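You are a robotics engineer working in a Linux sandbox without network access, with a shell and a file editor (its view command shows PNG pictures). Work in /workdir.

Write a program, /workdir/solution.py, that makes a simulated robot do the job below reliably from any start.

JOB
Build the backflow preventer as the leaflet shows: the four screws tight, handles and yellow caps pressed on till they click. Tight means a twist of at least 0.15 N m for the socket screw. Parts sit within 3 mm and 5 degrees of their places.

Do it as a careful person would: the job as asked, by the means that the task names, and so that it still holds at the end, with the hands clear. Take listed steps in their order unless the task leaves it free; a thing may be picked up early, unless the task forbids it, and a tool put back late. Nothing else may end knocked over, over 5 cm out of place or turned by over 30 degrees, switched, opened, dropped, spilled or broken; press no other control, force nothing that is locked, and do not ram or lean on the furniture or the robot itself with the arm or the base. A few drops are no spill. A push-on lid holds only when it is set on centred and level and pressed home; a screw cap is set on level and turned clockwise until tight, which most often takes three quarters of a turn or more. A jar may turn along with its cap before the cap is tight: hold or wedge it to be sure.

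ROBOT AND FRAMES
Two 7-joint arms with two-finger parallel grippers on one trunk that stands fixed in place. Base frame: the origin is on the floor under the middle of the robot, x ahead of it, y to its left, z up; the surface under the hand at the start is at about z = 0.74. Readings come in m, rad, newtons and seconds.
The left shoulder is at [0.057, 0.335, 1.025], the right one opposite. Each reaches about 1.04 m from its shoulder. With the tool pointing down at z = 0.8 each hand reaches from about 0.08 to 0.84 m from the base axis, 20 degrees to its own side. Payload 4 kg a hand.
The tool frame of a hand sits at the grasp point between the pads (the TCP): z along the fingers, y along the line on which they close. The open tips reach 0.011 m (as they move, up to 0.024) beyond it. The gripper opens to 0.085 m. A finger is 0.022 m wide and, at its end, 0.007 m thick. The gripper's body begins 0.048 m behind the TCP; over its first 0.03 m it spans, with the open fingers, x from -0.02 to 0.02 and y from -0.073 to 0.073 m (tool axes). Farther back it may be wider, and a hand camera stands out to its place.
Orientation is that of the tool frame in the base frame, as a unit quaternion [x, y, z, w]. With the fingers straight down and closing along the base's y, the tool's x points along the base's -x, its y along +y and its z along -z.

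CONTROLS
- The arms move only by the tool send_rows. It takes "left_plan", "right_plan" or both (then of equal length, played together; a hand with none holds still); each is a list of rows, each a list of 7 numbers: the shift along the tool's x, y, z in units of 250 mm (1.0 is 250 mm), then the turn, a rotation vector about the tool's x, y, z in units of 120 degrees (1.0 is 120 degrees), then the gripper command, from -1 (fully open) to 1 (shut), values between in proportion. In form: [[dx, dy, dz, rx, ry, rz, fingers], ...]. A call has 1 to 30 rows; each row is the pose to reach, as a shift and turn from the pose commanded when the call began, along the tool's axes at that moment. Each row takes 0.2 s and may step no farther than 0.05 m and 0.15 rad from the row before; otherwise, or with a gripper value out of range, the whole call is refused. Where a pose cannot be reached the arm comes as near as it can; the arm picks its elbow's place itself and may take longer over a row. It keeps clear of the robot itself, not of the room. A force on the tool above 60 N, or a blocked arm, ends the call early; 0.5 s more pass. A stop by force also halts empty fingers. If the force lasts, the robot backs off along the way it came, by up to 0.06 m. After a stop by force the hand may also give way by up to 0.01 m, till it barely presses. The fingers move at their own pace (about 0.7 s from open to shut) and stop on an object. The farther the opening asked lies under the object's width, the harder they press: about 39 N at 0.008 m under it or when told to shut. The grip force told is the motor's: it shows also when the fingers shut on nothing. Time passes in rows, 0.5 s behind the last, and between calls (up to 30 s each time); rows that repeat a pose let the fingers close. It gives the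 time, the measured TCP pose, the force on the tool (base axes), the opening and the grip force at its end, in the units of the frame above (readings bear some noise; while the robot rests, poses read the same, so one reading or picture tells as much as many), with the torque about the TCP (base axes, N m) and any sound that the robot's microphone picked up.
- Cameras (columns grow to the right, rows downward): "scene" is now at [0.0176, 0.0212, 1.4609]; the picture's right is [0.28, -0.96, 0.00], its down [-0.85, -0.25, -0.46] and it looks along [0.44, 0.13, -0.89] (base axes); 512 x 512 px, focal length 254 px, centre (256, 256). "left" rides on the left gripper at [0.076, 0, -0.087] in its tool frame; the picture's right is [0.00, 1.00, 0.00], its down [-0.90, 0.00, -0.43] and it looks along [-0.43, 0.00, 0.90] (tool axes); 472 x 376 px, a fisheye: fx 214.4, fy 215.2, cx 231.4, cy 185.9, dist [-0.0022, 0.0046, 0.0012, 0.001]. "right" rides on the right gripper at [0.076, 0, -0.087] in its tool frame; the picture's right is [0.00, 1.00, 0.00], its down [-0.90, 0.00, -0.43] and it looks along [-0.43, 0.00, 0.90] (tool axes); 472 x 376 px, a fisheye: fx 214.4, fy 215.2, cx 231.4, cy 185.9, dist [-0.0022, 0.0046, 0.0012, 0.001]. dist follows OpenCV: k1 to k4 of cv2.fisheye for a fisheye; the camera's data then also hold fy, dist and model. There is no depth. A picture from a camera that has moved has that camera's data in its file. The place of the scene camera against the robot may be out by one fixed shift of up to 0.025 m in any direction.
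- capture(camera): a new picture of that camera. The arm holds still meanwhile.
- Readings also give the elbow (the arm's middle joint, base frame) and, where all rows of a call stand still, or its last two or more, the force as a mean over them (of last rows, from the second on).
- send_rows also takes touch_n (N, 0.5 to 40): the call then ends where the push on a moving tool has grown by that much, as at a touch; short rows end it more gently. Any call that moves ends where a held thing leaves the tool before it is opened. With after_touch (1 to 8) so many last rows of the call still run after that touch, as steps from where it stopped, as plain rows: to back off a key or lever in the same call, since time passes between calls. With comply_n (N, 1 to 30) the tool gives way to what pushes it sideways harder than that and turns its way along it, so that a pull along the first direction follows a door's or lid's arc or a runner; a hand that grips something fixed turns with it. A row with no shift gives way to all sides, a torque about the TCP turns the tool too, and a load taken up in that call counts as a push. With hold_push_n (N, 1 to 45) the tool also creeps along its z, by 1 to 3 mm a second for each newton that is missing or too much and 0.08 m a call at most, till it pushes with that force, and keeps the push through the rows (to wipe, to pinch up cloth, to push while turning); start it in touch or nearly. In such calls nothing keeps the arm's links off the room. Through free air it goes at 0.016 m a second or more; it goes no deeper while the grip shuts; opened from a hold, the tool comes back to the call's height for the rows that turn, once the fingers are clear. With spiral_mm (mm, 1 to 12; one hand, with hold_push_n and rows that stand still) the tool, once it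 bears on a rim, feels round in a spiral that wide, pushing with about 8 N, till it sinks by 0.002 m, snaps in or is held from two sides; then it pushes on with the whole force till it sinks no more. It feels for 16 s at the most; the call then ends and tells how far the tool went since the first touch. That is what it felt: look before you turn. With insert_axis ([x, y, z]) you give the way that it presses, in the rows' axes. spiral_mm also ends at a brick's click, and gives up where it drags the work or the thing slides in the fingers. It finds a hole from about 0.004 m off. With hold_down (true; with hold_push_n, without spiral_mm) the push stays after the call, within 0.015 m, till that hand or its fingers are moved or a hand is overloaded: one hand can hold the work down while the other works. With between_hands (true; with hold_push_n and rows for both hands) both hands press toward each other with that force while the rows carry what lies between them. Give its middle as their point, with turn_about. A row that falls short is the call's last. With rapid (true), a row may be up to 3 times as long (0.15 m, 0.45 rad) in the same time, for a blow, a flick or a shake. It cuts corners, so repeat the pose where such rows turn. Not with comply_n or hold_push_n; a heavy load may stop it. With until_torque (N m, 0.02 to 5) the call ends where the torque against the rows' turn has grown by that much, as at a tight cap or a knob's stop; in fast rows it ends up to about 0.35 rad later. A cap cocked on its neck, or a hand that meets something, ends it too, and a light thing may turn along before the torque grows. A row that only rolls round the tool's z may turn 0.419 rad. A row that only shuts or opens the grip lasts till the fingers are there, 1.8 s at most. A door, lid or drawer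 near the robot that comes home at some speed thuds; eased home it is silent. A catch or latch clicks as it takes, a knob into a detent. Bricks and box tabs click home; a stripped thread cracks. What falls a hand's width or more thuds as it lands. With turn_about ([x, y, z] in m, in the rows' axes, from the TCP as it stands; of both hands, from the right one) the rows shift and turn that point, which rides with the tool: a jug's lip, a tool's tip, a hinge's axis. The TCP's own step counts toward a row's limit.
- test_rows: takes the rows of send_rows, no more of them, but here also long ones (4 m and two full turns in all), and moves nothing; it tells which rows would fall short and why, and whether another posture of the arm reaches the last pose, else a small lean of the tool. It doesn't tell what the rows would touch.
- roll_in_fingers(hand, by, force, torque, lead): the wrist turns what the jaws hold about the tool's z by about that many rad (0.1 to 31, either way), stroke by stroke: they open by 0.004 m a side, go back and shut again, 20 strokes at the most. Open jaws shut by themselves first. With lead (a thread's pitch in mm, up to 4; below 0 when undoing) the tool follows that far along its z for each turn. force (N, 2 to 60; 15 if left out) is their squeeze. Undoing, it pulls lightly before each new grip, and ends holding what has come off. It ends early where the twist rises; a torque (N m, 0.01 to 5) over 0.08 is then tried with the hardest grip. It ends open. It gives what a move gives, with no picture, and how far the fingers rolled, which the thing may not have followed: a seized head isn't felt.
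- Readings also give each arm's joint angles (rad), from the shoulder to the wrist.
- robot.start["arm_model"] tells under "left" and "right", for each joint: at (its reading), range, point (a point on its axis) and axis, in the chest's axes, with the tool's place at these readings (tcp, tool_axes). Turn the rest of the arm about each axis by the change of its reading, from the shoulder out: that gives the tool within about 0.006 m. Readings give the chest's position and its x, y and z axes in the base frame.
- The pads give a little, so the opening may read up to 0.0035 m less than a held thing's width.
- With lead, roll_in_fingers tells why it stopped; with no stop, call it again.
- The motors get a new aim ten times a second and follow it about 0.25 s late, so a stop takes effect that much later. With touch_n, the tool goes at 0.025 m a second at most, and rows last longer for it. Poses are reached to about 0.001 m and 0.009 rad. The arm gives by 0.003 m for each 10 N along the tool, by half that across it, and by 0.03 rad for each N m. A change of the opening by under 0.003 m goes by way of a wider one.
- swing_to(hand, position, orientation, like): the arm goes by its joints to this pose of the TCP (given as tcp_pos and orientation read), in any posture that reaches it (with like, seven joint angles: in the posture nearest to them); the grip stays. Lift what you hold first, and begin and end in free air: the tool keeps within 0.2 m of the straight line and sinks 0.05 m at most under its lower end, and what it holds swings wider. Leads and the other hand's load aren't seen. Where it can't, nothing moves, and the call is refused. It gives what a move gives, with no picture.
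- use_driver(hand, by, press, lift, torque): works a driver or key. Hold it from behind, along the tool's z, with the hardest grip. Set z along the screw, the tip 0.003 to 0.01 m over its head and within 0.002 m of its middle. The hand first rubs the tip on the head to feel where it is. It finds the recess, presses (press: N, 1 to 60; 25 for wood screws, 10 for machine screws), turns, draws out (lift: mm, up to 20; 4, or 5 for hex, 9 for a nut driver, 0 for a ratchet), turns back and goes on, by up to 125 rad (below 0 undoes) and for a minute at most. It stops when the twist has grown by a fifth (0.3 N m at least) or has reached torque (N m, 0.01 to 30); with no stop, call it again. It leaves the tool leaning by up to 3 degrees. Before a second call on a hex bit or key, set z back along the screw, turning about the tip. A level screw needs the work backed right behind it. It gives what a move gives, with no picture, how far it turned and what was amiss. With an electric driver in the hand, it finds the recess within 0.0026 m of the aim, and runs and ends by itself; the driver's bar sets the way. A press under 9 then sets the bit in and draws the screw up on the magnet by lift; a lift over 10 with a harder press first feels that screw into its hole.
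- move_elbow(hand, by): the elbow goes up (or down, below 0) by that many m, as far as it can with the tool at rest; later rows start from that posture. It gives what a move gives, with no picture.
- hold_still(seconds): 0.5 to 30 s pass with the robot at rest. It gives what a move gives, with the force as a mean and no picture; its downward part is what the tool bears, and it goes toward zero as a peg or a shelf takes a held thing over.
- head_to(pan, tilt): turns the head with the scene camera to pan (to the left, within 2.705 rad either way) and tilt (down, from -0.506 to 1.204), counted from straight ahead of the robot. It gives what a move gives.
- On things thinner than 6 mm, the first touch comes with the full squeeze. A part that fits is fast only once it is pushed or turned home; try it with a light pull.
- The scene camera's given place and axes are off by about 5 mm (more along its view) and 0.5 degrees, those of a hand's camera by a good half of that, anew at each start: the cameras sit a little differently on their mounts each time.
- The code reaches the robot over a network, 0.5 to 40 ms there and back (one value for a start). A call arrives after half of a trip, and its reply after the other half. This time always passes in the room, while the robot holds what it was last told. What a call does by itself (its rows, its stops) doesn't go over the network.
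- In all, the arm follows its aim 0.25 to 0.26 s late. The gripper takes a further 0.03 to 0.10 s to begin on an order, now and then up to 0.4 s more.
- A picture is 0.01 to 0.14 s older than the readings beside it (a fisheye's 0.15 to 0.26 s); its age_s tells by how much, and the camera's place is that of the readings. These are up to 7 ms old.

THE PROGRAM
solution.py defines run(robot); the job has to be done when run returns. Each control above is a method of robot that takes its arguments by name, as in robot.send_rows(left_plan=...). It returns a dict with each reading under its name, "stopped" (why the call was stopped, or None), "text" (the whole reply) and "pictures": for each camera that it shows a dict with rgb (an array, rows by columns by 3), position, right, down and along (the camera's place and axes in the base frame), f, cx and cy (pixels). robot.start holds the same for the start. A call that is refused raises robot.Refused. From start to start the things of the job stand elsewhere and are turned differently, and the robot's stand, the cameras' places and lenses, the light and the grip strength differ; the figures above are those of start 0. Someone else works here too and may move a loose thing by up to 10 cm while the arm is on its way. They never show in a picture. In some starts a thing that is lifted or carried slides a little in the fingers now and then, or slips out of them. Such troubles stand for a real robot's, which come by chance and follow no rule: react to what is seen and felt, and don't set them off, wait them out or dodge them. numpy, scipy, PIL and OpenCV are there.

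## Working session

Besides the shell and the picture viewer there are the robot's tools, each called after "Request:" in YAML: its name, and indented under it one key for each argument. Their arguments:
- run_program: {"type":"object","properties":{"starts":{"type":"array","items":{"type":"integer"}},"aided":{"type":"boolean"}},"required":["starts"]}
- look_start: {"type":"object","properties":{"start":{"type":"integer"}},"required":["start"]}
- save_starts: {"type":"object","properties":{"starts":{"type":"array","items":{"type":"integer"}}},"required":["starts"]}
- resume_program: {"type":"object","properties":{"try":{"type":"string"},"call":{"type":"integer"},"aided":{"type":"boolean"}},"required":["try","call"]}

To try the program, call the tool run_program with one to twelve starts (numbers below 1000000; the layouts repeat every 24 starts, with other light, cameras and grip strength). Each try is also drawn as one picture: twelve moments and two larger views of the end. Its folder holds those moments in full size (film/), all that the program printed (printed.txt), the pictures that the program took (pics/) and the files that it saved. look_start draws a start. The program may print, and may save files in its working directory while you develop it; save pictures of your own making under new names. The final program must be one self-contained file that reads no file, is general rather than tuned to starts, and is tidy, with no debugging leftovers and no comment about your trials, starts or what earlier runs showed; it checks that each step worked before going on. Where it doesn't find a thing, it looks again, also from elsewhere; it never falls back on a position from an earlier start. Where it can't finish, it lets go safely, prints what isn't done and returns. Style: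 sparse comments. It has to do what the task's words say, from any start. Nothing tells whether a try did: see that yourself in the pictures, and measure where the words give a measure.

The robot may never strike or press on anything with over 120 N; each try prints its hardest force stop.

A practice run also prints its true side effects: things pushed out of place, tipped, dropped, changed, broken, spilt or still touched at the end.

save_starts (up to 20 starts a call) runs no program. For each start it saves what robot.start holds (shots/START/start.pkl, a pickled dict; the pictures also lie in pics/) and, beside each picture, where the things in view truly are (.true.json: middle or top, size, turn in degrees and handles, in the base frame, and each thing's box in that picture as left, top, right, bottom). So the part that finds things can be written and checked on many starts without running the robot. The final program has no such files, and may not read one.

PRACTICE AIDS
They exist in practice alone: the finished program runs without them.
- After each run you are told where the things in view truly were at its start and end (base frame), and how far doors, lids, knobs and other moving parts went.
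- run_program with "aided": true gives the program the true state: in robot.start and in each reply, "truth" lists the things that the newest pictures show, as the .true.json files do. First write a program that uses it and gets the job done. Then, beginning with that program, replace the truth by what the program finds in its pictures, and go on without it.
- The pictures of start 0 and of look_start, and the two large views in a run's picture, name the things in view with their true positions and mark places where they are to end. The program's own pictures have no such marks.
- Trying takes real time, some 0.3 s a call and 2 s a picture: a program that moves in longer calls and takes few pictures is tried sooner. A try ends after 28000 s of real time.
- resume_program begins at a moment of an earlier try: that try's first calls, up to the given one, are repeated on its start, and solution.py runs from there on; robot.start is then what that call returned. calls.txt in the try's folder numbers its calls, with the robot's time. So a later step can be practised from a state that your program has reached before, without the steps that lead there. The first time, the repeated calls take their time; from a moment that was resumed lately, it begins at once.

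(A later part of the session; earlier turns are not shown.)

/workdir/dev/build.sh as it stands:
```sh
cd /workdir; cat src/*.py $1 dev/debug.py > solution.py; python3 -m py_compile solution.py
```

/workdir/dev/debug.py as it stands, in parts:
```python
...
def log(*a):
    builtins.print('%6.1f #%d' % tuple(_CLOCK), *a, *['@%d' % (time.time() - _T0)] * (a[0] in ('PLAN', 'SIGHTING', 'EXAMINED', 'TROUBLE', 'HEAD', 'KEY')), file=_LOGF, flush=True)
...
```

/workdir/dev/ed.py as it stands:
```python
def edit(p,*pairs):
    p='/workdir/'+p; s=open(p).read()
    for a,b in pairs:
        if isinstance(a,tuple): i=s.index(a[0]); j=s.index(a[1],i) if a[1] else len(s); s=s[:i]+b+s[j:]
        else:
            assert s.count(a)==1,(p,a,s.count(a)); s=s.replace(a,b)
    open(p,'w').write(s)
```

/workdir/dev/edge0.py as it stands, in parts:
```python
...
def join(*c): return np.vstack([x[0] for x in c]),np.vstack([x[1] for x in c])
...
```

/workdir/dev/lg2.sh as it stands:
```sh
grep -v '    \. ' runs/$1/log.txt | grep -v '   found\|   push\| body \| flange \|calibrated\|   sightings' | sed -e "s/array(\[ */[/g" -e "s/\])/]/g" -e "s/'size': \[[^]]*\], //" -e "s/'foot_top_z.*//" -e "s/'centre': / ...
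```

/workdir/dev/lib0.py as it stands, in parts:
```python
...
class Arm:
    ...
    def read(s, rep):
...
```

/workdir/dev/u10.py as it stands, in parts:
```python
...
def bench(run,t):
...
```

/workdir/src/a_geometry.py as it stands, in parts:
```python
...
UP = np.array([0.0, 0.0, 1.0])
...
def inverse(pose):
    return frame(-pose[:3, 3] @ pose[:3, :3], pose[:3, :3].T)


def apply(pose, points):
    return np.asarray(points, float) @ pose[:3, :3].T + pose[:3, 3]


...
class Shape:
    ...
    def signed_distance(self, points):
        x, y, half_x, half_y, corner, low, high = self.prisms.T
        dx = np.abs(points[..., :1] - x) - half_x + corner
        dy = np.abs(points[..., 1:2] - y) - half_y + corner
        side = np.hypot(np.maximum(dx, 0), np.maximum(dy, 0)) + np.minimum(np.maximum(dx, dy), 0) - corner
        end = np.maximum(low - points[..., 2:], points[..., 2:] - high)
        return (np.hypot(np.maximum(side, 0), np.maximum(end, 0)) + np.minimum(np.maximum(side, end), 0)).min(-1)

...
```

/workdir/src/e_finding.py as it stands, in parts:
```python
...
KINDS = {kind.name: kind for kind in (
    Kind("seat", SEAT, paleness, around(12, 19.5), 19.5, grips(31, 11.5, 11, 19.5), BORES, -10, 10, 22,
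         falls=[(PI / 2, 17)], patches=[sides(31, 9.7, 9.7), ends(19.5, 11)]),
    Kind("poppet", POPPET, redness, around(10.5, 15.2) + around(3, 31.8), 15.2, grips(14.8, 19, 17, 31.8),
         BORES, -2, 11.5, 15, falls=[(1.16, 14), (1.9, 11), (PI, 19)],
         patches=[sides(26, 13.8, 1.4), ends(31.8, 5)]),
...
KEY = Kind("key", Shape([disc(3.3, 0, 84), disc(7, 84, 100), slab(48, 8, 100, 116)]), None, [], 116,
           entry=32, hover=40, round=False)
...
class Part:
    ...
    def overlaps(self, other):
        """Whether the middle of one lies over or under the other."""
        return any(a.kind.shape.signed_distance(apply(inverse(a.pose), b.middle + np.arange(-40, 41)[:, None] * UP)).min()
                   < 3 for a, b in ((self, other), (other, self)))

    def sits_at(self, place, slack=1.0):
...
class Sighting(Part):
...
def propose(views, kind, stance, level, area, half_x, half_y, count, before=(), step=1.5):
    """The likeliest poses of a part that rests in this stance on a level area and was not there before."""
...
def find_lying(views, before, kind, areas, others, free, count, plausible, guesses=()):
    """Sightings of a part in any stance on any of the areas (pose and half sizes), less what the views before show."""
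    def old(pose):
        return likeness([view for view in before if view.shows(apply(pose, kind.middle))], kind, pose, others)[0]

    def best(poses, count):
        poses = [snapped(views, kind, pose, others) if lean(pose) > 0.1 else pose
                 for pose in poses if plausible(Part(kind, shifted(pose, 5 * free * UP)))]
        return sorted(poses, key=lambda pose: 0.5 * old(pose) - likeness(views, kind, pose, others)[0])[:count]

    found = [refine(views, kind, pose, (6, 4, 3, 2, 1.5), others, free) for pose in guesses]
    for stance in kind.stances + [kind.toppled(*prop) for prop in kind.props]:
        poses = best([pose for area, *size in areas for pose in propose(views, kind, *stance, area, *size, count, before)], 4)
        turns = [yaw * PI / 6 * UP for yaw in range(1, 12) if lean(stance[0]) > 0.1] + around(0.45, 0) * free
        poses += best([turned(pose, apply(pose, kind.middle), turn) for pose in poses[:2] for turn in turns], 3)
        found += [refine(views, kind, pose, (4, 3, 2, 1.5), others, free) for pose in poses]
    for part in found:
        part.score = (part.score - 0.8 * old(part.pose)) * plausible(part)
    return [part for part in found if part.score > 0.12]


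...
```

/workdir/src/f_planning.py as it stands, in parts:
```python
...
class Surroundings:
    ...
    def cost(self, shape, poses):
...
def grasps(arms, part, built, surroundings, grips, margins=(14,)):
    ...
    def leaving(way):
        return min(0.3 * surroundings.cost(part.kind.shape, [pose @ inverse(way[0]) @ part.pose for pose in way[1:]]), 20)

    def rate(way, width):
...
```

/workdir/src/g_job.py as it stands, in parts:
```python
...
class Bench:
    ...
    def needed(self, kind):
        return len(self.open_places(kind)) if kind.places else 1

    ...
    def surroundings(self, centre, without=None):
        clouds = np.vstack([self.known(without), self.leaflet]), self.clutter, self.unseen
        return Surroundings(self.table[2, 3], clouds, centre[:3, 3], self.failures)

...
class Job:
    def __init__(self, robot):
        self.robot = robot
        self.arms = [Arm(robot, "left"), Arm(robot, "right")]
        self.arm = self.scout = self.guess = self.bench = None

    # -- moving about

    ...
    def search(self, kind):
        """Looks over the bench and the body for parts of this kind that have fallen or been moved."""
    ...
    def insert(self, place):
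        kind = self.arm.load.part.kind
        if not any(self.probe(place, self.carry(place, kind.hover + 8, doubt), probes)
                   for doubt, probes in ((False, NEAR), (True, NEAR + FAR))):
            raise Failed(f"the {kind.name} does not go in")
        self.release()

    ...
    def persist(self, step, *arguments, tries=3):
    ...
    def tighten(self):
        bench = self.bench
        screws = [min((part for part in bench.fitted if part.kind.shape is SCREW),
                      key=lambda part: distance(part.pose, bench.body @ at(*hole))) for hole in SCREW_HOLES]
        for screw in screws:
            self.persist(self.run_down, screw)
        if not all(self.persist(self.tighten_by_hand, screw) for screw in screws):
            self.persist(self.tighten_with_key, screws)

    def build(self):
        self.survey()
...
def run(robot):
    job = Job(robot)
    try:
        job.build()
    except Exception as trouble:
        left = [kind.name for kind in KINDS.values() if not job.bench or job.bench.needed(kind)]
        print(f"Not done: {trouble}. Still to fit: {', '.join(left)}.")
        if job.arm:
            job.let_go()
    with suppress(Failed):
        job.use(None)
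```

```bash
cd /workdir && cat > /tmp/e.py <<'EOF'
import sys; sys.path.insert(0,'dev')
from ed import edit
edit('src/g_job.py',
('''        left = [kind.name for kind in KINDS.values() if not job.bench or job.bench.needed(kind)]
        print(f"Not done: {trouble}. Still to fit: {', '.join(left)}.")
''','''        left = [kind.name for kind in KINDS.values() if not job.bench or job.bench.needed(kind)]
        print(f"Not done: {trouble}. Still to fit: {', '.join(left)}." + " The screws are not tight." * (not job.tight))
'''),
('''        self.arm = self.scout = self.guess = self.bench = None
''','''        self.arm = self.scout = self.guess = self.bench = None
        self.tight = False
'''),
('''            self.persist(self.tighten_with_key, screws)
''','''            self.persist(self.tighten_with_key, screws)
        self.tight = True
'''))
edit('src/e_finding.py',
('''        return any(a.kind.shape.signed_distance(apply(inverse(a.pose), b.middle + np.arange(-40, 41)[:, None] * UP)).min()
                   < 3 for a, b in ((self, other), (other, self)))
''','''        plumb = np.arange(-40, 41)[:, None] * UP
        return any(a.kind.shape.signed_distance(apply(inverse(a.pose), b.middle + plumb)).min() < 3
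                   for a, b in ((self, other), (other, self)))
'''),
('''        poses = best([pose for area, *size in areas for pose in propose(views, kind, *stance, area, *size, count, before)], 4)
''','''        poses = best([pose for area in areas for pose in propose(views, kind, *stance, *area, count, before)], 4)
'''))
edit('src/f_planning.py',
('''        return min(0.3 * surroundings.cost(part.kind.shape, [pose @ inverse(way[0]) @ part.pose for pose in way[1:]]), 20)
''','''        held = inverse(way[0]) @ part.pose
        return min(0.3 * surroundings.cost(part.kind.shape, [pose @ held for pose in way[1:]]), 20)
'''))
EOF
python3 /tmp/e.py; awk 'length>120 && !/#D$/ {print FILENAME": "FNR": "length}' src/*.py; bash dev/build.sh; export OMP_NUM_THREADS=1 OPENBLAS_NUM_THREADS=1; cat dev/s4.py | head -40; ls cache
```

```text
from w6 import *
CASES=[('031_start52','gasket',272,289,320,348.7,(525,136,0)),('030_start23','gasket',146,175,190,238.2,(418,218,0)),('029_start6','gasket',141,168.5,170,239.65,(440,173,0)),
('028_start42','cover',311,337,340,406.05,(466,202,0)),('031_start48','screw',793,850,860,904.7,(513,82,0))]
for i in map(int,sys.argv[1:]):
    run,k,a,b,c,d,m=CASES[i]; B=state(run,a,True); K=KINDS[k]; B.mishap=np.array(m,float)
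    done={'gasket':('seat','poppet'),'cover':('seat','poppet','gasket'),'screw':('seat','poppet','gasket','cover')}[k]
    if run[:3] in('031','028'): B.fitted=[Part(KINDS[n],p) for n in done for p in B.open_places(KINDS[n])]+[Part(K,B.body@at(x,y,-1)) for x,y in ((-18,58),(-18,-58),(18,-58)) if k=='screw']
    B.loose=[p for p in B.loose if p.kind is not K]
    t0=time.time(); F=B.find_lost(shots(run,a,b)[1][:8],K)
    for p in F[:3]: print(i,'%.2f/%.0f'%(p.score,p.weight),p.middle.round(),p.pose[:3,2],'%.0fs'%(time.time()-t0),flush=True)
    V=shots(run,c,d)[1][:4]; p=B.find_exactly(V,F[0] if k!='screw' else Part(K,at(450,207,740))); print(i,'->',p and (p.middle,p.pose[:3,2],p.pose[:3,0]),flush=True)
    if p and k!='screw': B.add_found(p); print(chain(B,p),flush=True)
026_start34.pkl
028_start42.pkl
029_start6.pkl
030_start23.pkl
031_start48.pkl
031_start52.pkl
031_start55.pkl
031_start58.pkl
```

```bash
cd /workdir && export OMP_NUM_THREADS=1 OPENBLAS_NUM_THREADS=1; ls runs/031_start52 runs/029_start6; cd dev && cd .. && timeout 400 python3 dev/s4.py 0 2>&1 | tail -8; rm -rf v/src_033; cp -r src v/src_033
```

```text
runs/029_start6:
calls.txt
film.png
log.txt
printed.txt
solution.py

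runs/031_start52:
calls.txt
film.png
log.txt
printed.txt
solution.py
  File "/workdir/dev/w2.py", line 19, in state
    B=survey(run); cur=None; b=B.body
  File "/workdir/dev/w2.py", line 6, in survey
    f=f'/workdir/cache/{run}.pkl'; b,ms=mounts(run); st=next(stream(f'/workdir/runs/{run}/calls.pkl'))[2]
                                                        ~~~~^^^^^^^^^^^^^^^^^^^^^^^^^^^^^^^^^^^^^^^^^^
  File "/workdir/dev/t31.py", line 3, in stream
    f=open(p,'rb')
FileNotFoundError: [Errno 2] No such file or directory: '/workdir/runs/031_start52/calls.pkl'
```

```bash
cd /workdir && ls -la runs/*/calls.pkl | awk '{print $9}' | cut -d/ -f2 | tr '\n' ' '; export OMP_NUM_THREADS=1 OPENBLAS_NUM_THREADS=1; timeout 400 python3 dev/s4.py 1 2>&1 | tail -8
```

```text
018_start0 018_start1 018_start10 018_start11 018_start2 018_start3 018_start4 018_start5 018_start6 018_start7 018_start8 018_start9 019_start1 019_start7 019_start9 022_start1 022_start2 022_start9 024_start1 024_start7 025_start1 025_start7 027_start3 027_start4 028_start40 028_start43 028_start46 029_start1 029_start10 029_start20 029_start5 029_start7 030_start13 030_start14 030_start20 031_start49 031_start53 031_start55 031_start58 032_start60 032_start62 032_start63 032_start66 032_start68 032_start69 032_start70 032_start71   File "/workdir/dev/w2.py", line 19, in state
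    B=survey(run); cur=None; b=B.body
  File "/workdir/dev/w2.py", line 6, in survey
    f=f'/workdir/cache/{run}.pkl'; b,ms=mounts(run); st=next(stream(f'/workdir/runs/{run}/calls.pkl'))[2]
                                                        ~~~~^^^^^^^^^^^^^^^^^^^^^^^^^^^^^^^^^^^^^^^^^^
  File "/workdir/dev/t31.py", line 3, in stream
    f=open(p,'rb')
FileNotFoundError: [Errno 2] No such file or directory: '/workdir/runs/030_start23/calls.pkl'
```

Request:
run_program:
  starts: [72,73,74,75,76,77,78,79,80,81,82,83]

```text
start 72: the program ran to its end; ended at 1284 s after 602 calls; force stops 0; side effects: none; picture: runs/033_start72/film.png
truly, at the start (base frame, m): check seat middle [0.21, -0.011, 0.75], turned -173.0 degrees; check poppet middle [0.279, -0.063, 0.756], turned -110.0 degrees; check seat middle [0.447, 0.202, 0.75], turned -72.0 degrees; check poppet middle [0.249, -0.111, 0.756], turned 81.0 degrees; cover gasket middle [0.354, 0.308, 0.759], turned -86.0 degrees; domed cover middle [0.26, 0.381, 0.756], turned 101.0 degrees; socket screw middle [0.413, 0.276, 0.756], turned 174.0 degrees; socket screw middle [0.477, -0.086, 0.756], turned 16.0 degrees; socket screw middle [0.32, -0.137, 0.756], turned -89.0 degrees; socket screw middle [0.302, -0.181, 0.756], turned -85.0 degrees; wing handle middle [0.444, 0.059, 0.749], turned -75.0 degrees; wing handle middle [0.276, 0.064, 0.749], turned 59.0 degrees; test cap middle [0.434, 0.127, 0.748], turned -11.0 degrees; test cap middle [0.324, 0.179, 0.748], turned 58.0 degrees; test cap middle [0.335, 0.129, 0.748], turned 53.0 degrees; tee hex key middle [0.498, 0.356, 0.808], turned -2.0 degrees
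truly, at the end (base frame, m): cover gasket middle [0.495, 0.139, 0.801], turned -90.0 degrees; domed cover middle [0.495, 0.14, 0.819], turned -90.0 degrees; socket screw middle [0.513, 0.198, 0.808], turned -116.0 degrees; socket screw middle [0.477, 0.082, 0.808], turned -15.0 degrees; socket screw middle [0.513, 0.082, 0.808], turned -17.0 degrees; socket screw middle [0.477, 0.198, 0.808], turned -26.0 degrees; wing handle middle [0.495, 0.27, 0.807], turned -89.0 degrees; wing handle middle [0.495, 0.01, 0.807], turned 89.0 degrees; test cap middle [0.495, 0.23, 0.805], turned 53.0 degrees; test cap middle [0.445, 0.14, 0.805], turned -1.0 degrees; test cap middle [0.495, 0.05, 0.805], turned 89.0 degrees; tee hex key middle [0.498, 0.356, 0.808], turned -2.0 degrees; blue plug middle [0.412, -0.436, 0.747], turned -90.0 degrees; green plug middle [0.412, -0.392, 0.747], turned -90.0 degrees; holed grey pipe middle [0.46, -0.82, 0.768], turned 0.0 degrees; key block middle [0.498, 0.356, 0.761], turned -2.0 degrees

start 73: the program ran to its end; ended at 2070 s after 911 calls; force stops 0; side effects: none; picture: runs/033_start73/film.png
truly, at the start (base frame, m): check seat middle [0.407, 0.187, 0.75], turned 128.0 degrees; check poppet middle [0.428, 0.126, 0.756], turned 15.0 degrees; check seat middle [0.303, -0.075, 0.75], turned -61.0 degrees; check poppet middle [0.341, 0.207, 0.756], turned -20.0 degrees; cover gasket middle [0.432, 0.298, 0.759], turned -103.0 degrees; domed cover middle [0.307, 0.333, 0.756], turned -58.0 degrees; socket screw middle [0.38, -0.102, 0.756], turned -109.0 degrees; socket screw middle [0.312, 0.036, 0.756], turned -33.0 degrees; socket screw middle [0.38, 0.134, 0.756], turned 35.0 degrees; wing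 handle middle [0.314, -0.15, 0.749], turned -9.0 degrees; wing handle middle [0.409, 0.022, 0.749], turned 21.0 degrees; test cap middle [0.304, 0.135, 0.748], turned 57.0 degrees; test cap middle [0.362, -0.03, 0.748], turned -84.0 degrees; test cap middle [0.496, 0.134, 0.748], turned -154.0 degrees; tee hex key middle [0.539, 0.314, 0.808], turned 4.0 degrees; screw block middle [0.43, -0.095, 0.753], turned -90.0 degrees
truly, at the end (base frame, m): cover gasket middle [0.544, 0.091, 0.801], turned -90.0 degrees; domed cover middle [0.545, 0.09, 0.819], turned -90.0 degrees; socket screw middle [0.563, 0.148, 0.808], turned -64.0 degrees; socket screw middle [0.527, 0.148, 0.808], turned 2.0 degrees; socket screw middle [0.527, 0.032, 0.808], turned -30.0 degrees; socket screw middle [0.563, 0.032, 0.808], turned 68.0 degrees; wing handle middle [0.545, -0.04, 0.807], turned -90.0 degrees; wing handle middle [0.545, 0.22, 0.807], turned -90.0 degrees; test cap middle [0.545, 0.0, 0.805], turned 89.0 degrees; test cap middle [0.495, 0.09, 0.805], turned -36.0 degrees; test cap middle [0.545, 0.18, 0.805], turned 24.0 degrees; blue plug middle [0.462, -0.486, 0.747], turned -90.0 degrees; green plug middle [0.462, -0.442, 0.747], turned -90.0 degrees; green drip tube middle [0.363, -0.418, 0.744]; green plug middle [0.462, -0.394, 0.747], turned -90.0 degrees; tee hex key middle [0.54, 0.316, 0.808], turned 4.0 degrees

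start 74: the program ran to its end; ended at 1936 s after 816 calls; force stops 0; side effects: none; picture: runs/033_start74/film.png
truly, at the start (base frame, m): check seat middle [0.544, -0.141, 0.75], turned 0.0 degrees; check poppet middle [0.647, 0.094, 0.756], turned -47.0 degrees; check seat middle [0.7, -0.245, 0.75], turned -115.0 degrees; check poppet middle [0.682, -0.058, 0.756], turned 82.0 degrees; cover gasket middle [0.63, 0.224, 0.759], turned -101.0 degrees; domed cover middle [0.513, 0.191, 0.756], turned -106.0 degrees; socket screw middle [0.709, 0.116, 0.756], turned -25.0 degrees; socket screw middle [0.558, -0.056, 0.756], turned -142.0 degrees; wing handle middle [0.576, 0.013, 0.749], turned 4.0 degrees; wing handle middle [0.57, -0.239, 0.749], turned -133.0 degrees; test cap middle [0.499, -0.285, 0.748], turned -8.0 degrees; test cap middle [0.498, -0.201, 0.748], turned -79.0 degrees; test cap middle [0.706, 0.012, 0.748], turned 85.0 degrees; gasket rest middle [0.63, 0.224, 0.749], turned -101.0 degrees; tee hex key middle [0.758, 0.228, 0.808], turned 11.0 degrees; screw block middle [0.63, -0.195, 0.753], turned -90.0 degrees
truly, at the end (base frame, m): cover gasket middle [0.745, -0.01, 0.801], turned -91.0 degrees; domed cover middle [0.746, -0.008, 0.819], turned -90.0 degrees; socket screw middle [0.727, -0.068, 0.808], turned 129.0 degrees; wing handle middle [0.745, 0.12, 0.807], turned -91.0 degrees; wing handle middle [0.745, -0.14, 0.807], turned -90.0 degrees; test cap middle [0.745, 0.08, 0.805], turned -37.0 degrees; test cap middle [0.745, -0.1, 0.805], turned 170.0 degrees; test cap middle [0.695, -0.01, 0.805], turned 102.0 degrees; green drip tube middle [0.563, -0.518, 0.744]; red drip tube middle [0.563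, -0.426, 0.744]; blue plug middle [0.662, -0.586, 0.747], turned -90.0 degrees; green plug middle [0.662, -0.542, 0.747], turned -90.0 degrees; green plug middle [0.662, -0.494, 0.747], turned -90.0 degrees; red plug middle [0.662, -0.45, 0.747], turned -90.0 degrees; yellow drip tube middle [0.563, -0.334, 0.744]; red plug middle [0.662, -0.402, 0.747], turned -90.0 degrees

start 75: the program ran to its end; ended at 1264 s after 616 calls; force stops 0; side effects: none; picture: runs/033_start75/film.png
truly, at the start (base frame, m): check seat middle [0.39, 0.178, 0.75], turned 179.0 degrees; check poppet middle [0.339, -0.147, 0.756], turned -7.0 degrees; check seat middle [0.458, 0.014, 0.75], turned -120.0 degrees; check poppet middle [0.46, 0.183, 0.756], turned 125.0 degrees; cover gasket middle [0.475, 0.292, 0.759], turned -89.0 degrees; domed cover middle [0.366, 0.298, 0.756], turned 122.0 degrees; socket screw middle [0.354, 0.108, 0.756], turned 30.0 degrees; socket screw middle [0.403, -0.019, 0.756], turned -110.0 degrees; socket screw middle [0.4, 0.033, 0.756], turned -69.0 degrees; socket screw middle [0.422, -0.174, 0.756], turned -83.0 degrees; wing handle middle [0.646, 0.146, 0.749], turned 91.0 degrees; wing handle middle [0.455, 0.087, 0.749], turned 70.0 degrees; test cap middle [0.516, 0.072, 0.748], turned -93.0 degrees; test cap middle [0.538, -0.113, 0.748], turned -131.0 degrees; test cap middle [0.336, 0.013, 0.748], turned -13.0 degrees; tee hex key middle [0.611, 0.342, 0.808], turned -8.0 degrees
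truly, at the end (base frame, m): cover gasket middle [0.596, 0.091, 0.801], turned -90.0 degrees; domed cover middle [0.595, 0.09, 0.819], turned 90.0 degrees; socket screw middle [0.613, 0.032, 0.808], turned -54.0 degrees; socket screw middle [0.577, 0.032, 0.808], turned -52.0 degrees; socket screw middle [0.577, 0.148, 0.808], turned -40.0 degrees; wing handle middle [0.595, 0.22, 0.807], turned 90.0 degrees; wing handle middle [0.595, -0.04, 0.807], turned 91.0 degrees; test cap middle [0.545, 0.09, 0.805], turned -122.0 degrees; test cap middle [0.595, 0.0, 0.805], turned 155.0 degrees; test cap middle [0.595, 0.18, 0.805], turned -56.0 degrees; blue plug middle [0.512, -0.486, 0.747], turned -90.0 degrees; green drip tube middle [0.413, -0.418, 0.744]; green plug middle [0.512, -0.442, 0.747], turned -90.0 degrees; green plug middle [0.512, -0.394, 0.747], turned -90.0 degrees; tee hex key middle [0.611, 0.342, 0.808], turned -8.0 degrees; red plug middle [0.512, -0.35, 0.747], turned -90.0 degrees

start 76: the program ran to its end; ended at 1655 s after 745 calls; force stops 0; side effects: none; picture: runs/033_start76/film.png
truly, at the start (base frame, m): check seat middle [0.342, -0.029, 0.75], turned -24.0 degrees; check poppet middle [0.508, 0.199, 0.756], turned 39.0 degrees; check seat middle [0.6, 0.126, 0.75], turned 166.0 degrees; check poppet middle [0.447, 0.117, 0.756], turned 11.0 degrees; cover gasket middle [0.45, 0.315, 0.759], turned -123.0 degrees; domed cover middle [0.327, 0.296, 0.756], turned -78.0 degrees; socket screw middle [0.324, 0.109, 0.756], turned 121.0 degrees; socket screw middle [0.352, 0.05, 0.756], turned 137.0 degrees; socket screw middle [0.492, 0.147, 0.756], turned -119.0 degrees; socket screw middle [0.29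, -0.12, 0.756], turned 21.0 degrees; wing handle middle [0.282, 0.033, 0.749], turned 115.0 degrees; wing handle middle [0.388, 0.108, 0.749], turned 40.0 degrees; test cap middle [0.399, -0.193, 0.748], turned 173.0 degrees; test cap middle [0.488, -0.019, 0.748], turned -92.0 degrees; test cap middle [0.329, 0.158, 0.748], turned 87.0 degrees; yellow plug middle [0.462, -0.258, 0.747], turned -90.0 degrees
truly, at the end (base frame, m): cover gasket middle [0.545, 0.09, 0.801], turned 90.0 degrees; domed cover middle [0.544, 0.09, 0.819], turned -90.0 degrees; socket screw middle [0.563, 0.032, 0.808], turned 165.0 degrees; socket screw middle [0.527, 0.032, 0.808], turned 151.0 degrees; socket screw middle [0.527, 0.148, 0.808], turned -24.0 degrees; wing handle middle [0.545, 0.22, 0.807], turned 90.0 degrees; wing handle middle [0.545, -0.04, 0.807], turned -90.0 degrees; test cap middle [0.545, 0.18, 0.805], turned 127.0 degrees; test cap middle [0.545, 0.0, 0.805], turned -37.0 degrees; test cap middle [0.495, 0.09, 0.805], turned 28.0 degrees; blue plug middle [0.462, -0.486, 0.747], turned -90.0 degrees; green plug middle [0.462, -0.442, 0.747], turned -90.0 degrees; green drip tube middle [0.363, -0.418, 0.744]; green plug middle [0.462, -0.394, 0.747], turned -90.0 degrees; tee hex key middle [0.598, 0.36, 0.808], turned -5.0 degrees; red plug middle [0.462, -0.35, 0.747], turned -90.0 degrees

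start 77: the program ran to its end; ended at 1229 s after 559 calls; force stops 0; side effects: none; picture: runs/033_start77/film.png
truly, at the start (base frame, m): check seat middle [0.557, 0.019, 0.75], turned -122.0 degrees; check poppet middle [0.378, -0.202, 0.756], turned -107.0 degrees; check seat middle [0.411, -0.273, 0.75], turned 1.0 degrees; check poppet middle [0.535, -0.262, 0.756], turned 81.0 degrees; cover gasket middle [0.47, 0.14, 0.759], turned -90.0 degrees; domed cover middle [0.348, 0.163, 0.756], turned -58.0 degrees; socket screw middle [0.47, -0.078, 0.756], turned 100.0 degrees; socket screw middle [0.363, -0.256, 0.756], turned -44.0 degrees; socket screw middle [0.608, -0.274, 0.756], turned 48.0 degrees; socket screw middle [0.434, -0.041, 0.756], turned 52.0 degrees; wing handle middle [0.414, -0.098, 0.749], turned -1.0 degrees; wing handle middle [0.539, -0.096, 0.749], turned -152.0 degrees; test cap middle [0.502, 0.008, 0.748], turned 32.0 degrees; test cap middle [0.316, -0.238, 0.748], turned -15.0 degrees; tee hex key middle [0.563, 0.165, 0.808], turned 8.0 degrees; key block middle [0.563, 0.165, 0.761], turned 8.0 degrees
truly, at the end (base frame, m): cover gasket middle [0.595, -0.059, 0.801], turned -90.0 degrees; domed cover middle [0.594, -0.059, 0.819], turned -90.0 degrees; socket screw middle [0.613, -0.118, 0.808], turned 36.0 degrees; socket screw middle [0.577, -0.002, 0.808], turned -16.0 degrees; socket screw middle [0.577, -0.118, 0.808], turned 153.0 degrees; wing handle middle [0.595, -0.19, 0.807], turned 91.0 degrees; wing handle middle [0.595, 0.07, 0.807], turned -89.0 degrees; test cap middle [0.595, -0.15, 0.805], turned -144.0 degrees; test cap middle [0.545, -0.06, 0.805], turned 2.0 degrees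; test cap middle [0.595, 0.03, 0.805], turned -47.0 degrees; green drip tube middle [0.413, -0.568, 0.744]; green plug middle [0.512, -0.592, 0.747], turned -90.0 degrees; red drip tube middle [0.413, -0.476, 0.744]; green plug middle [0.512, -0.544, 0.747], turned -90.0 degrees; blue plug middle [0.512, -0.636, 0.747], turned -90.0 degrees; red plug middle [0.512, -0.5, 0.747], turned -90.0 degrees

start 78: the program ran to its end; ended at 1688 s after 767 calls; force stops 0; side effects: none; picture: runs/033_start78/film.png
truly, at the start (base frame, m): check seat middle [0.433, 0.282, 0.75], turned -66.0 degrees; check poppet middle [0.252, -0.025, 0.756], turned -99.0 degrees; check seat middle [0.24, 0.068, 0.75], turned 149.0 degrees; check poppet middle [0.263, -0.079, 0.756], turned 126.0 degrees; cover gasket middle [0.36, 0.295, 0.759], turned -89.0 degrees; domed cover middle [0.277, 0.281, 0.756], turned -85.0 degrees; socket screw middle [0.328, -0.235, 0.756], turned 2.0 degrees; socket screw middle [0.427, 0.065, 0.756], turned -142.0 degrees; socket screw middle [0.318, 0.072, 0.756], turned 98.0 degrees; socket screw middle [0.317, -0.148, 0.756], turned -126.0 degrees; wing handle middle [0.403, 0.136, 0.749], turned -174.0 degrees; wing handle middle [0.437, 0.0, 0.749], turned 90.0 degrees; test cap middle [0.47, -0.188, 0.748], turned 160.0 degrees; test cap middle [0.374, 0.031, 0.748], turned -122.0 degrees; test cap middle [0.298, 0.019, 0.748], turned -176.0 degrees; tee hex key middle [0.6, 0.33, 0.808], turned -18.0 degrees
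truly, at the end (base frame, m): cover gasket middle [0.495, 0.091, 0.801], turned -90.0 degrees; domed cover middle [0.495, 0.091, 0.819], turned -90.0 degrees; socket screw middle [0.513, 0.032, 0.808], turned 121.0 degrees; socket screw middle [0.477, 0.032, 0.808], turned -104.0 degrees; wing handle middle [0.495, -0.04, 0.807], turned 90.0 degrees; wing handle middle [0.495, 0.22, 0.807], turned 90.0 degrees; test cap middle [0.445, 0.09, 0.805], turned -74.0 degrees; test cap middle [0.495, 0.0, 0.805], turned 139.0 degrees; blue plug middle [0.412, -0.486, 0.747], turned -90.0 degrees; green plug middle [0.412, -0.442, 0.747], turned -90.0 degrees; green plug middle [0.412, -0.394, 0.747], turned -90.0 degrees; green drip tube middle [0.313, -0.418, 0.744]; red plug middle [0.412, -0.35, 0.747], turned -90.0 degrees; tee hex key middle [0.6, 0.33, 0.808], turned -18.0 degrees; red drip tube middle [0.313, -0.326, 0.744]; red plug middle [0.412, -0.302, 0.747], turned -90.0 degrees

start 79: the program ran to its end; ended at 1218 s after 558 calls; force stops 0; side effects: none; picture: runs/033_start79/film.png
truly, at the start (base frame, m): check seat middle [0.392, 0.001, 0.75], turned -31.0 degrees; check poppet middle [0.392, 0.064, 0.756], turned -88.0 degrees; check seat middle [0.49, 0.081, 0.75], turned -53.0 degrees; check poppet middle [0.323, 0.006, 0.756], turned -64.0 degrees; cover gasket middle [0.458, 0.268, 0.759], turned -90.0 degrees; domed cover middle [0.362, 0.344, 0.756], turned -74.0 degrees; socket screw middle [0.526, 0.186, 0.756], turned 68.0 degrees; socket screw middle [0.495, 0.161, 0.756], turned 83.0 degrees; socket screw middle [0.549, 0.077, 0.756], turned -45.0 degrees; socket screw middle [0.616, -0.098, 0.756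], turned -129.0 degrees; wing handle middle [0.322, 0.073, 0.749], turned -76.0 degrees; wing handle middle [0.422, -0.079, 0.749], turned 101.0 degrees; test cap middle [0.324, -0.07, 0.748], turned -58.0 degrees; test cap middle [0.535, 0.262, 0.748], turned 69.0 degrees; test cap middle [0.33, -0.199, 0.748], turned -88.0 degrees; tee hex key middle [0.561, 0.413, 0.808], turned -3.0 degrees
truly, at the end (base frame, m): cover gasket middle [0.596, 0.14, 0.801], turned -90.0 degrees; domed cover middle [0.595, 0.14, 0.819], turned -90.0 degrees; socket screw middle [0.577, 0.198, 0.808], turned 57.0 degrees; socket screw middle [0.613, 0.082, 0.808], turned -83.0 degrees; socket screw middle [0.577, 0.082, 0.808], turned -78.0 degrees; wing handle middle [0.595, 0.01, 0.807], turned -90.0 degrees; wing handle middle [0.595, 0.27, 0.807], turned 90.0 degrees; test cap middle [0.595, 0.05, 0.805], turned -89.0 degrees; test cap middle [0.545, 0.14, 0.805], turned -103.0 degrees; tee hex key middle [0.561, 0.413, 0.808], turned -3.0 degrees; blue plug middle [0.512, -0.436, 0.747], turned -90.0 degrees; green drip tube middle [0.413, -0.368, 0.744]; green plug middle [0.512, -0.392, 0.747], turned -90.0 degrees; key block middle [0.561, 0.413, 0.761], turned -3.0 degrees; green plug middle [0.512, -0.344, 0.747], turned -90.0 degrees; rubber patch middle [0.385, -0.845, 0.748], turned -90.0 degrees

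start 80: the program ran to its end; ended at 2098 s after 938 calls; force stops 0; side effects: none; picture: runs/033_start80/film.png
truly, at the start (base frame, m): check seat middle [0.406, 0.021, 0.75], turned -15.0 degrees; check poppet middle [0.311, -0.101, 0.756], turned 120.0 degrees; check seat middle [0.313, -0.024, 0.75], turned -109.0 degrees; check poppet middle [0.491, -0.044, 0.756], turned -147.0 degrees; cover gasket middle [0.411, 0.241, 0.759], turned -86.0 degrees; domed cover middle [0.308, 0.208, 0.756], turned -108.0 degrees; socket screw middle [0.497, 0.128, 0.756], turned 108.0 degrees; socket screw middle [0.413, 0.139, 0.756], turned 45.0 degrees; socket screw middle [0.36, 0.067, 0.756], turned 56.0 degrees; socket screw middle [0.484, -0.098, 0.756], turned 132.0 degrees; wing handle middle [0.478, 0.184, 0.749], turned -98.0 degrees; wing handle middle [0.537, -0.228, 0.749], turned 112.0 degrees; test cap middle [0.46, 0.045, 0.748], turned 80.0 degrees; test cap middle [0.341, -0.185, 0.748], turned 31.0 degrees; test cap middle [0.499, 0.018, 0.748], turned -58.0 degrees; tee hex key middle [0.607, 0.275, 0.808], turned 12.0 degrees
truly, at the end (base frame, m): cover gasket middle [0.546, 0.04, 0.801], turned -90.0 degrees; domed cover middle [0.545, 0.041, 0.819], turned -90.0 degrees; socket screw middle [0.563, -0.018, 0.808], turned -132.0 degrees; socket screw middle [0.527, 0.098, 0.808], turned 83.0 degrees; socket screw middle [0.527, -0.018, 0.808], turned 57.0 degrees; socket screw middle [0.563, 0.098, 0.808], turned 153.0 degrees; wing handle middle [0.545, 0.17, 0.807], turned -86.0 degrees; wing handle middle [0.545, -0.09, 0.807], turned -90.0 degrees; test cap middle [0.545, 0.13, 0.805], turned 169.0 degrees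; test cap middle [0.545, -0.05, 0.805], turned 73.0 degrees; test cap middle [0.495, 0.04, 0.805], turned -72.0 degrees; blue plug middle [0.462, -0.536, 0.747], turned -90.0 degrees; green plug middle [0.462, -0.492, 0.747], turned -90.0 degrees; green drip tube middle [0.363, -0.468, 0.744]; green plug middle [0.462, -0.444, 0.747], turned -90.0 degrees; red plug middle [0.462, -0.4, 0.747], turned -90.0 degrees

start 81: the program ran to its end; ended at 1623 s after 758 calls; force stops 0; side effects: none; picture: runs/033_start81/film.png
truly, at the start (base frame, m): check seat middle [0.562, 0.032, 0.75], turned 158.0 degrees; check poppet middle [0.427, -0.074, 0.756], turned 167.0 degrees; check seat middle [0.363, -0.195, 0.75], turned -128.0 degrees; cover gasket middle [0.471, 0.141, 0.759], turned -91.0 degrees; domed cover middle [0.375, 0.156, 0.756], turned -100.0 degrees; socket screw middle [0.481, -0.06, 0.756], turned 149.0 degrees; socket screw middle [0.404, 0.004, 0.756], turned 151.0 degrees; socket screw middle [0.486, 0.044, 0.756], turned -95.0 degrees; socket screw middle [0.438, 0.045, 0.756], turned -75.0 degrees; wing handle middle [0.354, -0.292, 0.749], turned -178.0 degrees; wing handle middle [0.425, -0.285, 0.749], turned 84.0 degrees; test cap middle [0.374, -0.05, 0.748], turned -159.0 degrees; test cap middle [0.559, -0.075, 0.748], turned 64.0 degrees; test cap middle [0.46, 0.002, 0.748], turned -64.0 degrees; tee hex key middle [0.589, 0.174, 0.808], turned -17.0 degrees; screw block middle [0.48, -0.245, 0.753], turned -90.0 degrees
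truly, at the end (base frame, m): cover gasket middle [0.595, -0.06, 0.801], turned -90.0 degrees; domed cover middle [0.595, -0.06, 0.819], turned -90.0 degrees; socket screw middle [0.577, -0.002, 0.808], turned -158.0 degrees; socket screw middle [0.613, -0.118, 0.808], turned -178.0 degrees; socket screw middle [0.577, -0.118, 0.808], turned -60.0 degrees; wing handle middle [0.595, 0.07, 0.807], turned 89.0 degrees; wing handle middle [0.595, -0.19, 0.807], turned -90.0 degrees; test cap middle [0.595, 0.03, 0.805], turned 160.0 degrees; test cap middle [0.595, -0.15, 0.805], turned 172.0 degrees; test cap middle [0.545, -0.06, 0.805], turned -20.0 degrees; green drip tube middle [0.413, -0.568, 0.744]; green plug middle [0.512, -0.592, 0.747], turned -90.0 degrees; red drip tube middle [0.413, -0.476, 0.744]; green plug middle [0.512, -0.544, 0.747], turned -90.0 degrees; blue plug middle [0.512, -0.636, 0.747], turned -90.0 degrees; red plug middle [0.512, -0.5, 0.747], turned -90.0 degrees

start 82: the simulator could not run this start; take another

start 83: the program ran to its end; ended at 1358 s after 649 calls; force stops 0; side effects: none; picture: runs/033_start83/film.png
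truly, at the start (base frame, m): check seat middle [0.447, 0.153, 0.75], turned 171.0 degrees; check poppet middle [0.65, 0.244, 0.756], turned -117.0 degrees; check seat middle [0.446, -0.06, 0.75], turned -87.0 degrees; check poppet middle [0.606, 0.064, 0.756], turned 36.0 degrees; cover gasket middle [0.575, 0.368, 0.759], turned -93.0 degrees; domed cover middle [0.467, 0.335, 0.756], turned -107.0 degrees; socket screw middle [0.643, 0.197, 0.756], turned -17.0 degrees; socket screw middle [0.556, 0.065, 0.756], turned 95.0 degrees; socket screw middle [0.627, -0.034, 0.756], turned -163.0 degrees; socket screw middle [0.686, -0.12, 0.756], turned 109.0 degrees; wing handle middle [0.523, 0.145, 0.749], turned -95.0 degrees; wing handle middle [0.504, -0.183, 0.749], turned 173.0 degrees; test cap middle [0.453, 0.033, 0.748], turned -136.0 degrees; test cap middle [0.453, 0.099, 0.748], turned 64.0 degrees; test cap middle [0.519, 0.073, 0.748], turned 169.0 degrees; gasket rest middle [0.575, 0.368, 0.749], turned -93.0 degrees
truly, at the end (base frame, m): cover gasket middle [0.695, 0.139, 0.801], turned 90.0 degrees; domed cover middle [0.695, 0.14, 0.819], turned 90.0 degrees; socket screw middle [0.677, 0.198, 0.808], turned -59.0 degrees; socket screw middle [0.677, 0.082, 0.808], turned -174.0 degrees; wing handle middle [0.695, 0.01, 0.807], turned -90.0 degrees; wing handle middle [0.695, 0.27, 0.807], turned 90.0 degrees; test cap middle [0.645, 0.14, 0.805], turned 102.0 degrees; test cap middle [0.695, 0.05, 0.805], turned 109.0 degrees; green drip tube middle [0.512, -0.368, 0.744]; blue plug middle [0.612, -0.436, 0.747], turned -90.0 degrees; rubber patch middle [0.485, -0.845, 0.748], turned -90.0 degrees; gasket rest middle [0.575, 0.369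, 0.749], turned -93.0 degrees; green plug middle [0.611, -0.392, 0.747], turned -90.0 degrees; green plug middle [0.611, -0.344, 0.747], turned -90.0 degrees; red drip tube middle [0.512, -0.276, 0.744]; tee hex key middle [0.75, 0.4, 0.808], turned -15.0 degrees
```

```bash
cd /workdir; cat > dev/sum.py <<'EOF'
import re,sys,glob
for d in sorted(glob.glob('runs/%s_start*'%sys.argv[1]),key=lambda d:int(d.split('start')[1])):
    try: L=open(d+'/log.txt').read().split('\n')
    except OSError: continue
    out=[];cur=None
    for l in L:
        if ' PLAN ' in l or ' KEY ' in l:
            cur=[l.split('PLAN ')[1][:2] if 'PLAN' in l else 'KEY',[]]; out.append(cur)
        m=re.search(r'   push (\S+)',l)
        if m and cur: cur[1].append(m.group(1))
    print('==',d.split('start')[1],open(d+'/printed.txt').read().strip()[:200],' '.join('%s%d:%s'%(k,len(p),p[-1] if p else '') for k,p in out),'| hand',''.join(l.split('by hand ')[1][0] for l in L if 'by hand' in l),'keytight',sum('key tight' in l for l in L),'snaps',sum('heard: snap' in l for l in L),'thuds',sum('thud' in l and '   . ' in l for l in L))
    for l in L:
        if re.search('TROUBLE|SLID|contact|key seen|key missed',l): print('   ',l[:140])
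EOF
python3 dev/sum.py 033
```

```text
== 72  se2:0.3 se2:0.1 po2:-0.0 po2:-0.3 ga2:0.3 co2:0.0 sc2:0.4 sc3:0.3 sc2:0.6 sc2:0.0 ha2:0.0 ha3:-0.2 ca2:0.3 ca4:-0.1 ca3:0.0 | hand TTTT keytight 0 snaps 5 thuds 0
== 73  se2:-0.1 se0: se2:0.5 po2:-0.2 po2:-0.1 ga3:2.1 co0: co2:-0.5 sc2:0.4 sc2:0.3 sc3:0.2 sc2:0.5 KEY2:-0.1 ha2:0.1 ha0: ha2:-2.4 ca3:-3.8 ca2:0.0 ca0: ca0: ca0: ca3:0.4 | hand TTF keytight 4 snaps 5 thuds 1
     166.1 #82 TROUBLE the fingers missed the seat @254
     408.1 #204 TROUBLE the cover slipped out of the fingers @551
    1496.4 #658 TROUBLE the handle slipped out of the fingers @1756
    1720.5 #774 TROUBLE the cap slipped out of the fingers @1982
== 74  sc0: ca0: se2:0.2 se2:-0.2 po2:-0.6 po2:-0.2 ga2:6.2 co2:-0.1 sc2:0.3 sc0: sc2:0.5 sc2:0.6 sc0: sc0: sc2:0.7 KEY2:0.3 ha2:-0.0 ha2:-0.1 ca3:-0.3 ca3:-0.3 ca3:0.0 | hand TF keytight 4 snaps 5 thuds 0
     533.4 #258 TROUBLE the screw slipped out of the fingers @664
     747.1 #356 TROUBLE the screw slipped out of the fingers @880
== 75  se2:-0.2 se2:0.1 po2:0.3 po2:-0.1 ga2:0.6 co2:-0.4 sc3:0.1 sc2:0.2 sc2:0.5 sc4:-0.2 ha2:0.0 ha2:-0.0 ca2:-0.1 ca2:-0.2 ca3:-0.6 | hand TTTT keytight 0 snaps 5 thuds 0
== 76  se2:-0.0 se2:0.1 po2:0.4 po2:0.0 ga3:1.5 co2:-0.3 sc2:0.5 sc2:0.3 sc2:0.7 sc2:0.6 ha2:-0.0 ha2:0.1 ca0: ca0: ca0: ca0: ca4:-0.0 ca4:-0.4 ca3:0.0 | hand TTTT keytight 0 snaps 5 thuds 0
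    1094.4 #511 TROUBLE the cap slipped out of the fingers @1165
    1216.5 #560 TROUBLE the cap slipped out of the fingers @1288
== 77  se2:0.0 se2:0.3 po2:0.0 po2:-0.2 ga3:1.5 co2:-0.2 sc2:0.0 sc2:0.2 sc2:0.3 sc2:0.1 ha4:-0.0 ha2:0.1 ca3:0.4 ca5:-0.0 ca3:0.8 | hand TTTT keytight 0 snaps 5 thuds 0
== 78  se2:0.1 se3:-0.0 po2:0.1 po2:0.0 ga2:1.3 co0: co2:0.0 sc4:0.2 sc2:0.3 sc2:0.6 sc0: sc0: sc0: sc2:0.5 ha2:0.3 ha2:-0.0 ca2:0.2 ca2:-0.2 ca3:-0.0 | hand TTTT keytight 0 snaps 5 thuds 0
     306.1 #163 TROUBLE the cover slipped out of the fingers @419
     592.8 #294 TROUBLE the screw slipped out of the fingers @819
== 79  se2:-0.0 se3:-0.2 po2:-0.1 po2:-0.3 ga2:1.7 co2:-0.1 sc2:0.4 sc2:0.6 sc2:0.1 sc2:0.4 ha2:0.1 ha2:0.1 ca3:-0.9 ca3:-1.8 ca2:0.3 | hand TTTT keytight 0 snaps 5 thuds 0
== 80  se2:-0.1 se3:0.1 po2:-0.1 po2:0.1 ga3:1.2 co2:-0.1 sc2:0.2 sc2:0.3 sc2:0.3 sc3:0.2 ha0: ha0: ha0: ha0: ha2:0.1 ha2:0.2 ca4:0.1 ca0: ca0: ca0: ca0: ca3:-0.6 ca2:-0.2 | hand TTTT keytight 0 snaps 5 thuds 0
    1070.0 #495 TROUBLE the handle slipped out of the fingers @1210
    1611.0 #730 TROUBLE the cap slipped out of the fingers @1686
    1921.9 #850 TROUBLE the cap slipped out of the fingers @1981
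== 81  ca0: se14:0.2 se5:-0.1 po3:-0.0 po2:0.0 ga3:-0.1 co2:-0.0 sc2:0.2 sc2:0.1 sc3:0.0 sc3:0.3 ha9:0.1 ha2:-0.1 ca0: ca0: ca3:-0.7 ca2:-0.1 ca3:0.0 | hand TTTT keytight 0 snaps 5 thuds 0
== 82  ha0: se3:0.0 se2:-0.2 po2:-0.0 po2:0.1 ga2:0.6 co2:-0.4 sc2:0.4 sc2:0.8 sc2:0.4 sc2:0.5 KEY2:-0.0 ha2:0.0 ha2:-0.1 ca0: ca0: ca0: ca0: ca0: ca0: ca0: ca0: ca0: ca0: ca0: ca0: ca0: ca0: ca0: | hand F keytight 4 snaps 2 thuds 1
    1244.2 #571 TROUBLE the cap slipped out of the fingers @1360
    1373.4 #622 TROUBLE the cap slipped out of the fingers @1493
    1485.9 #666    contact [-0.12  1.39  4.97] [-0.03 -0.06  0.01] [-7.9  12.81 24.92]
    1487.2 #667 TROUBLE something is in the hand's way @1611
    2046.9 #898 TROUBLE a cap could not be fitted @2113
== 83  se2:-0.1 se3:-0.1 po2:-0.2 po2:0.0 ga2:1.5 co2:-0.5 sc2:0.7 sc2:0.3 sc6:0.6 sc2:0.4 KEY2:0.0 ha2:-0.2 ha2:0.3 ca3:-4.0 ca3:-3.3 ca3:-4.4 | hand F keytight 4 snaps 5 thuds 0
```

```bash
cd /workdir && ls runs/033_start82; cat dev/lg3.sh; awk '$1>1215' runs/033_start82/log.txt | grep -vE "    \. |   found|^      (flat|prop)|sightings" | cut -c1-170; tail -5 runs/033_start82/log.txt | cut -c1-250
```

```text
calls.pkl
log.txt
pics
printed.txt
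solution.py
bash dev/lg2.sh $1 400 | grep -v "^ flat\|^ prop\|close look\|inspect\|  later\| later " | awk '/SIGHTING/{if(s++)next} !/SIGHTING/{if($0!~/EXAMINED/)s=0} {print}' | sed -e "s/'yaw': //" -e "s/'tilt': /t/" -e 's/ @[0-9]*//' -e 's/\([0-9]\.[0-9]\)[0-9]\([] ,]\)/\1\2/g' | cut -c1-${2:-150}
1222.2 #560 PLAN cap right cost 0.3 tilt 0.00 w 16+14 [-223.82   20.62  -60.  ] -> [-50.   0.  -3.] tilt 0.00 @1342
1233.2 #564    close look 0.61 [-0.4  -0.19] 0.0
1244.2 #571 TROUBLE the cap slipped out of the fingers @1360
1269.1 #592 SIGHTING cap 0.37 [247.67 124.85 747.8 ] [0. 0. 1.] @1409
1339.6 #611 EXAMINED cap 4 (array([225.5 , 119.31, 747.8 ]), array([0., 0., 1.])) None @1475
1339.6 #611 SIGHTING cap 0.29 [226.12 119.85 747.8 ] [ 0. -0. -1.] @1475
1339.6 #611 SIGHTING cap 0.25 [484.92 187.95 793.4 ] [-0.24 -0.37  0.9 ] @1475
1339.6 #611 PLAN cap left cost 0.7 tilt 0.00 w 16+14 [-167.67  -26.29  -60.  ] -> [  0. -90.  -3.] tilt 0.00 @1476
1363.0 #615    close look 0.79 [-0.25 -0.23] 0.0
1373.4 #622 TROUBLE the cap slipped out of the fingers @1493
1393.9 #641 SIGHTING cap 0.38 [ 410.86 -148.36  747.39] [-0.02  1.    0.  ] @1539
1456.0 #660 EXAMINED cap 4 (array([ 408.11, -148.18,  747.39]), array([-1.  , -0.02,  0.  ])) None @1594
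1456.0 #660 SIGHTING cap 0.27 [483.71 -73.62 797.67] [-0.22  0.68  0.7 ] @1594
1456.0 #660 SIGHTING cap 0.37 [246.26 127.1  747.39] [0.49 0.87 0.  ] @1594
1456.0 #660 PLAN cap left cost 29.3 tilt 0.79 w 16+14 [ -78.65 -188.2   -52.61] -> [-185.    0.  -55.] tilt 0.79 @1599
1485.9 #666    contact [-0.12  1.39  4.97] [-0.03 -0.06  0.01] [-7.9  12.81 24.92]
1487.2 #667 TROUBLE something is in the hand's way @1611
1507.3 #686 SIGHTING cap 0.45 [ 410.59 -148.66  747.8 ] [0. 0. 1.] @1659
1568.6 #705 EXAMINED cap 4 (array([ 411.06, -148.83,  747.39]), array([1.  , 0.03, 0.  ])) None @1715
1568.6 #705 SIGHTING cap 0.27 [484.8  -71.18 793.31] [-0.32  0.12  0.94] @1715
1568.6 #705 SIGHTING cap 0.36 [247.38 124.92 747.8 ] [0. 0. 1.] @1715
1568.6 #705 PLAN cap left cost 46.1 tilt 0.20 w 16+14 [ -91.3  -189.29  -52.61] -> [-128.9   -23.25  -52.61] tilt 0.20 @1719
1648.0 #737 EXAMINED cap 4 (array([369.42,  10.46, 747.39]), array([ 0.53, -0.85,  0.  ])) None @1788
1648.0 #737 PLAN cap left cost 45.1 tilt 0.00 w 16+14 [-129.44  -23.15  -52.61] -> [-128.9   -23.25  -52.61] tilt 0.00 @1792
1727.2 #770 EXAMINED cap 4 (array([370.55,  10.68, 747.39]), array([ 0.49, -0.87,  0.  ])) None @1858
1727.2 #770 PLAN cap left cost 45.2 tilt 0.00 w 16+14 [-128.03  -22.76  -52.61] -> [-128.9   -23.25  -52.61] tilt 0.00 @1861
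1807.6 #803 EXAMINED cap 4 (array([369.77,  10.44, 747.39]), array([ 0.51, -0.86,  0.  ])) None @1926
1807.6 #803 PLAN cap left cost 45.1 tilt 0.00 w 16+14 [-128.97  -23.1   -52.61] -> [-128.9   -23.25  -52.61] tilt 0.00 @1930
1889.7 #835 EXAMINED cap 4 (array([369.51,  10.62, 747.39]), array([ 0.52, -0.85,  0.  ])) None @1988
1889.7 #835 PLAN cap left cost 45.1 tilt 0.00 w 16+14 [-129.33  -22.98  -52.61] -> [-128.9   -23.25  -52.61] tilt 0.00 @1992
1968.1 #866 EXAMINED cap 4 (array([370.07,  10.9 , 747.39]), array([ 0.51, -0.86,  0.  ])) None @2048
1968.1 #866 PLAN cap left cost 45.1 tilt 0.00 w 16+14 [-128.7   -22.65  -52.61] -> [-128.9   -23.25  -52.61] tilt 0.00 @2051
2046.9 #898 EXAMINED cap 4 (array([371.86,  11.46, 747.39]), array([ 0.5 , -0.87,  0.  ])) None @2113
2046.9 #898 TROUBLE a cap could not be fitted @2113
2057.6 #901 PLAN cap left cost 45.3 tilt 0.00 w 16+14 [-126.81  -22.03  -52.61] -> [-128.9   -23.25  -52.61] tilt 0.00 @2120
2128.6 #933 EXAMINED cap 4 (array([371.08,  10.07, 747.39]), array([ 0.52, -0.85,  0.  ])) None @2193
2128.6 #933 PLAN cap left cost 45.1 tilt 0.00 w 16+14 [-127.75  -23.52  -52.61] -> [-128.9   -23.25  -52.61] tilt 0.00 @2197
2208.1 #965 EXAMINED cap 4 (array([370.21,  11.36, 747.39]), array([ 0.56, -0.83,  0.  ])) None @2272
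2208.1 #965 PLAN cap left cost 45.1 tilt 0.00 w 16+14 [-128.93  -22.43  -52.61] -> [-128.9   -23.25  -52.61] tilt 0.00 @2275
2289.3 #997 EXAMINED cap 4 (array([370.2 ,   9.89, 747.39]), array([ 0.54, -0.84,  0.  ])) None @2340
2289.3 #997 PLAN cap left cost 45.1 tilt 0.00 w 16+14 [-128.79  -23.8   -52.61] -> [-128.9   -23.25  -52.61] tilt 0.00 @2344
2369.4 #1029 EXAMINED cap 4 (array([369.93,  10.21, 747.39]), array([ 0.49, -0.87,  0.  ])) None @2401
2369.4 #1029 PLAN cap left cost 45.2 tilt 0.00 w 16+14 [-128.65  -23.23  -52.61] -> [-128.9   -23.25  -52.61] tilt 0.00 @2407
2449.0 #1060 EXAMINED cap 4 (array([370.9 ,  10.07, 747.39]), array([ 0.52, -0.86,  0.  ])) None @2457
2449.0 #1060 PLAN cap left cost 45.1 tilt 0.00 w 16+14 [-127.9   -23.5   -52.61] -> [-128.9   -23.25  -52.61] tilt 0.00 @2461
      flat 0.65/297 [370.3  10.  747.4] 0.00 
      prop 0.54/296 [369.7  10.1 748.2] -0.08 
      prop 0.54/297 [369.7  10.1 748.2] -0.08 
      flat 0.44/312 [368.9  12.1 747.4] 0.00 
      flat 0.44/312 [368.9  12.1 747.4] 0.00
```

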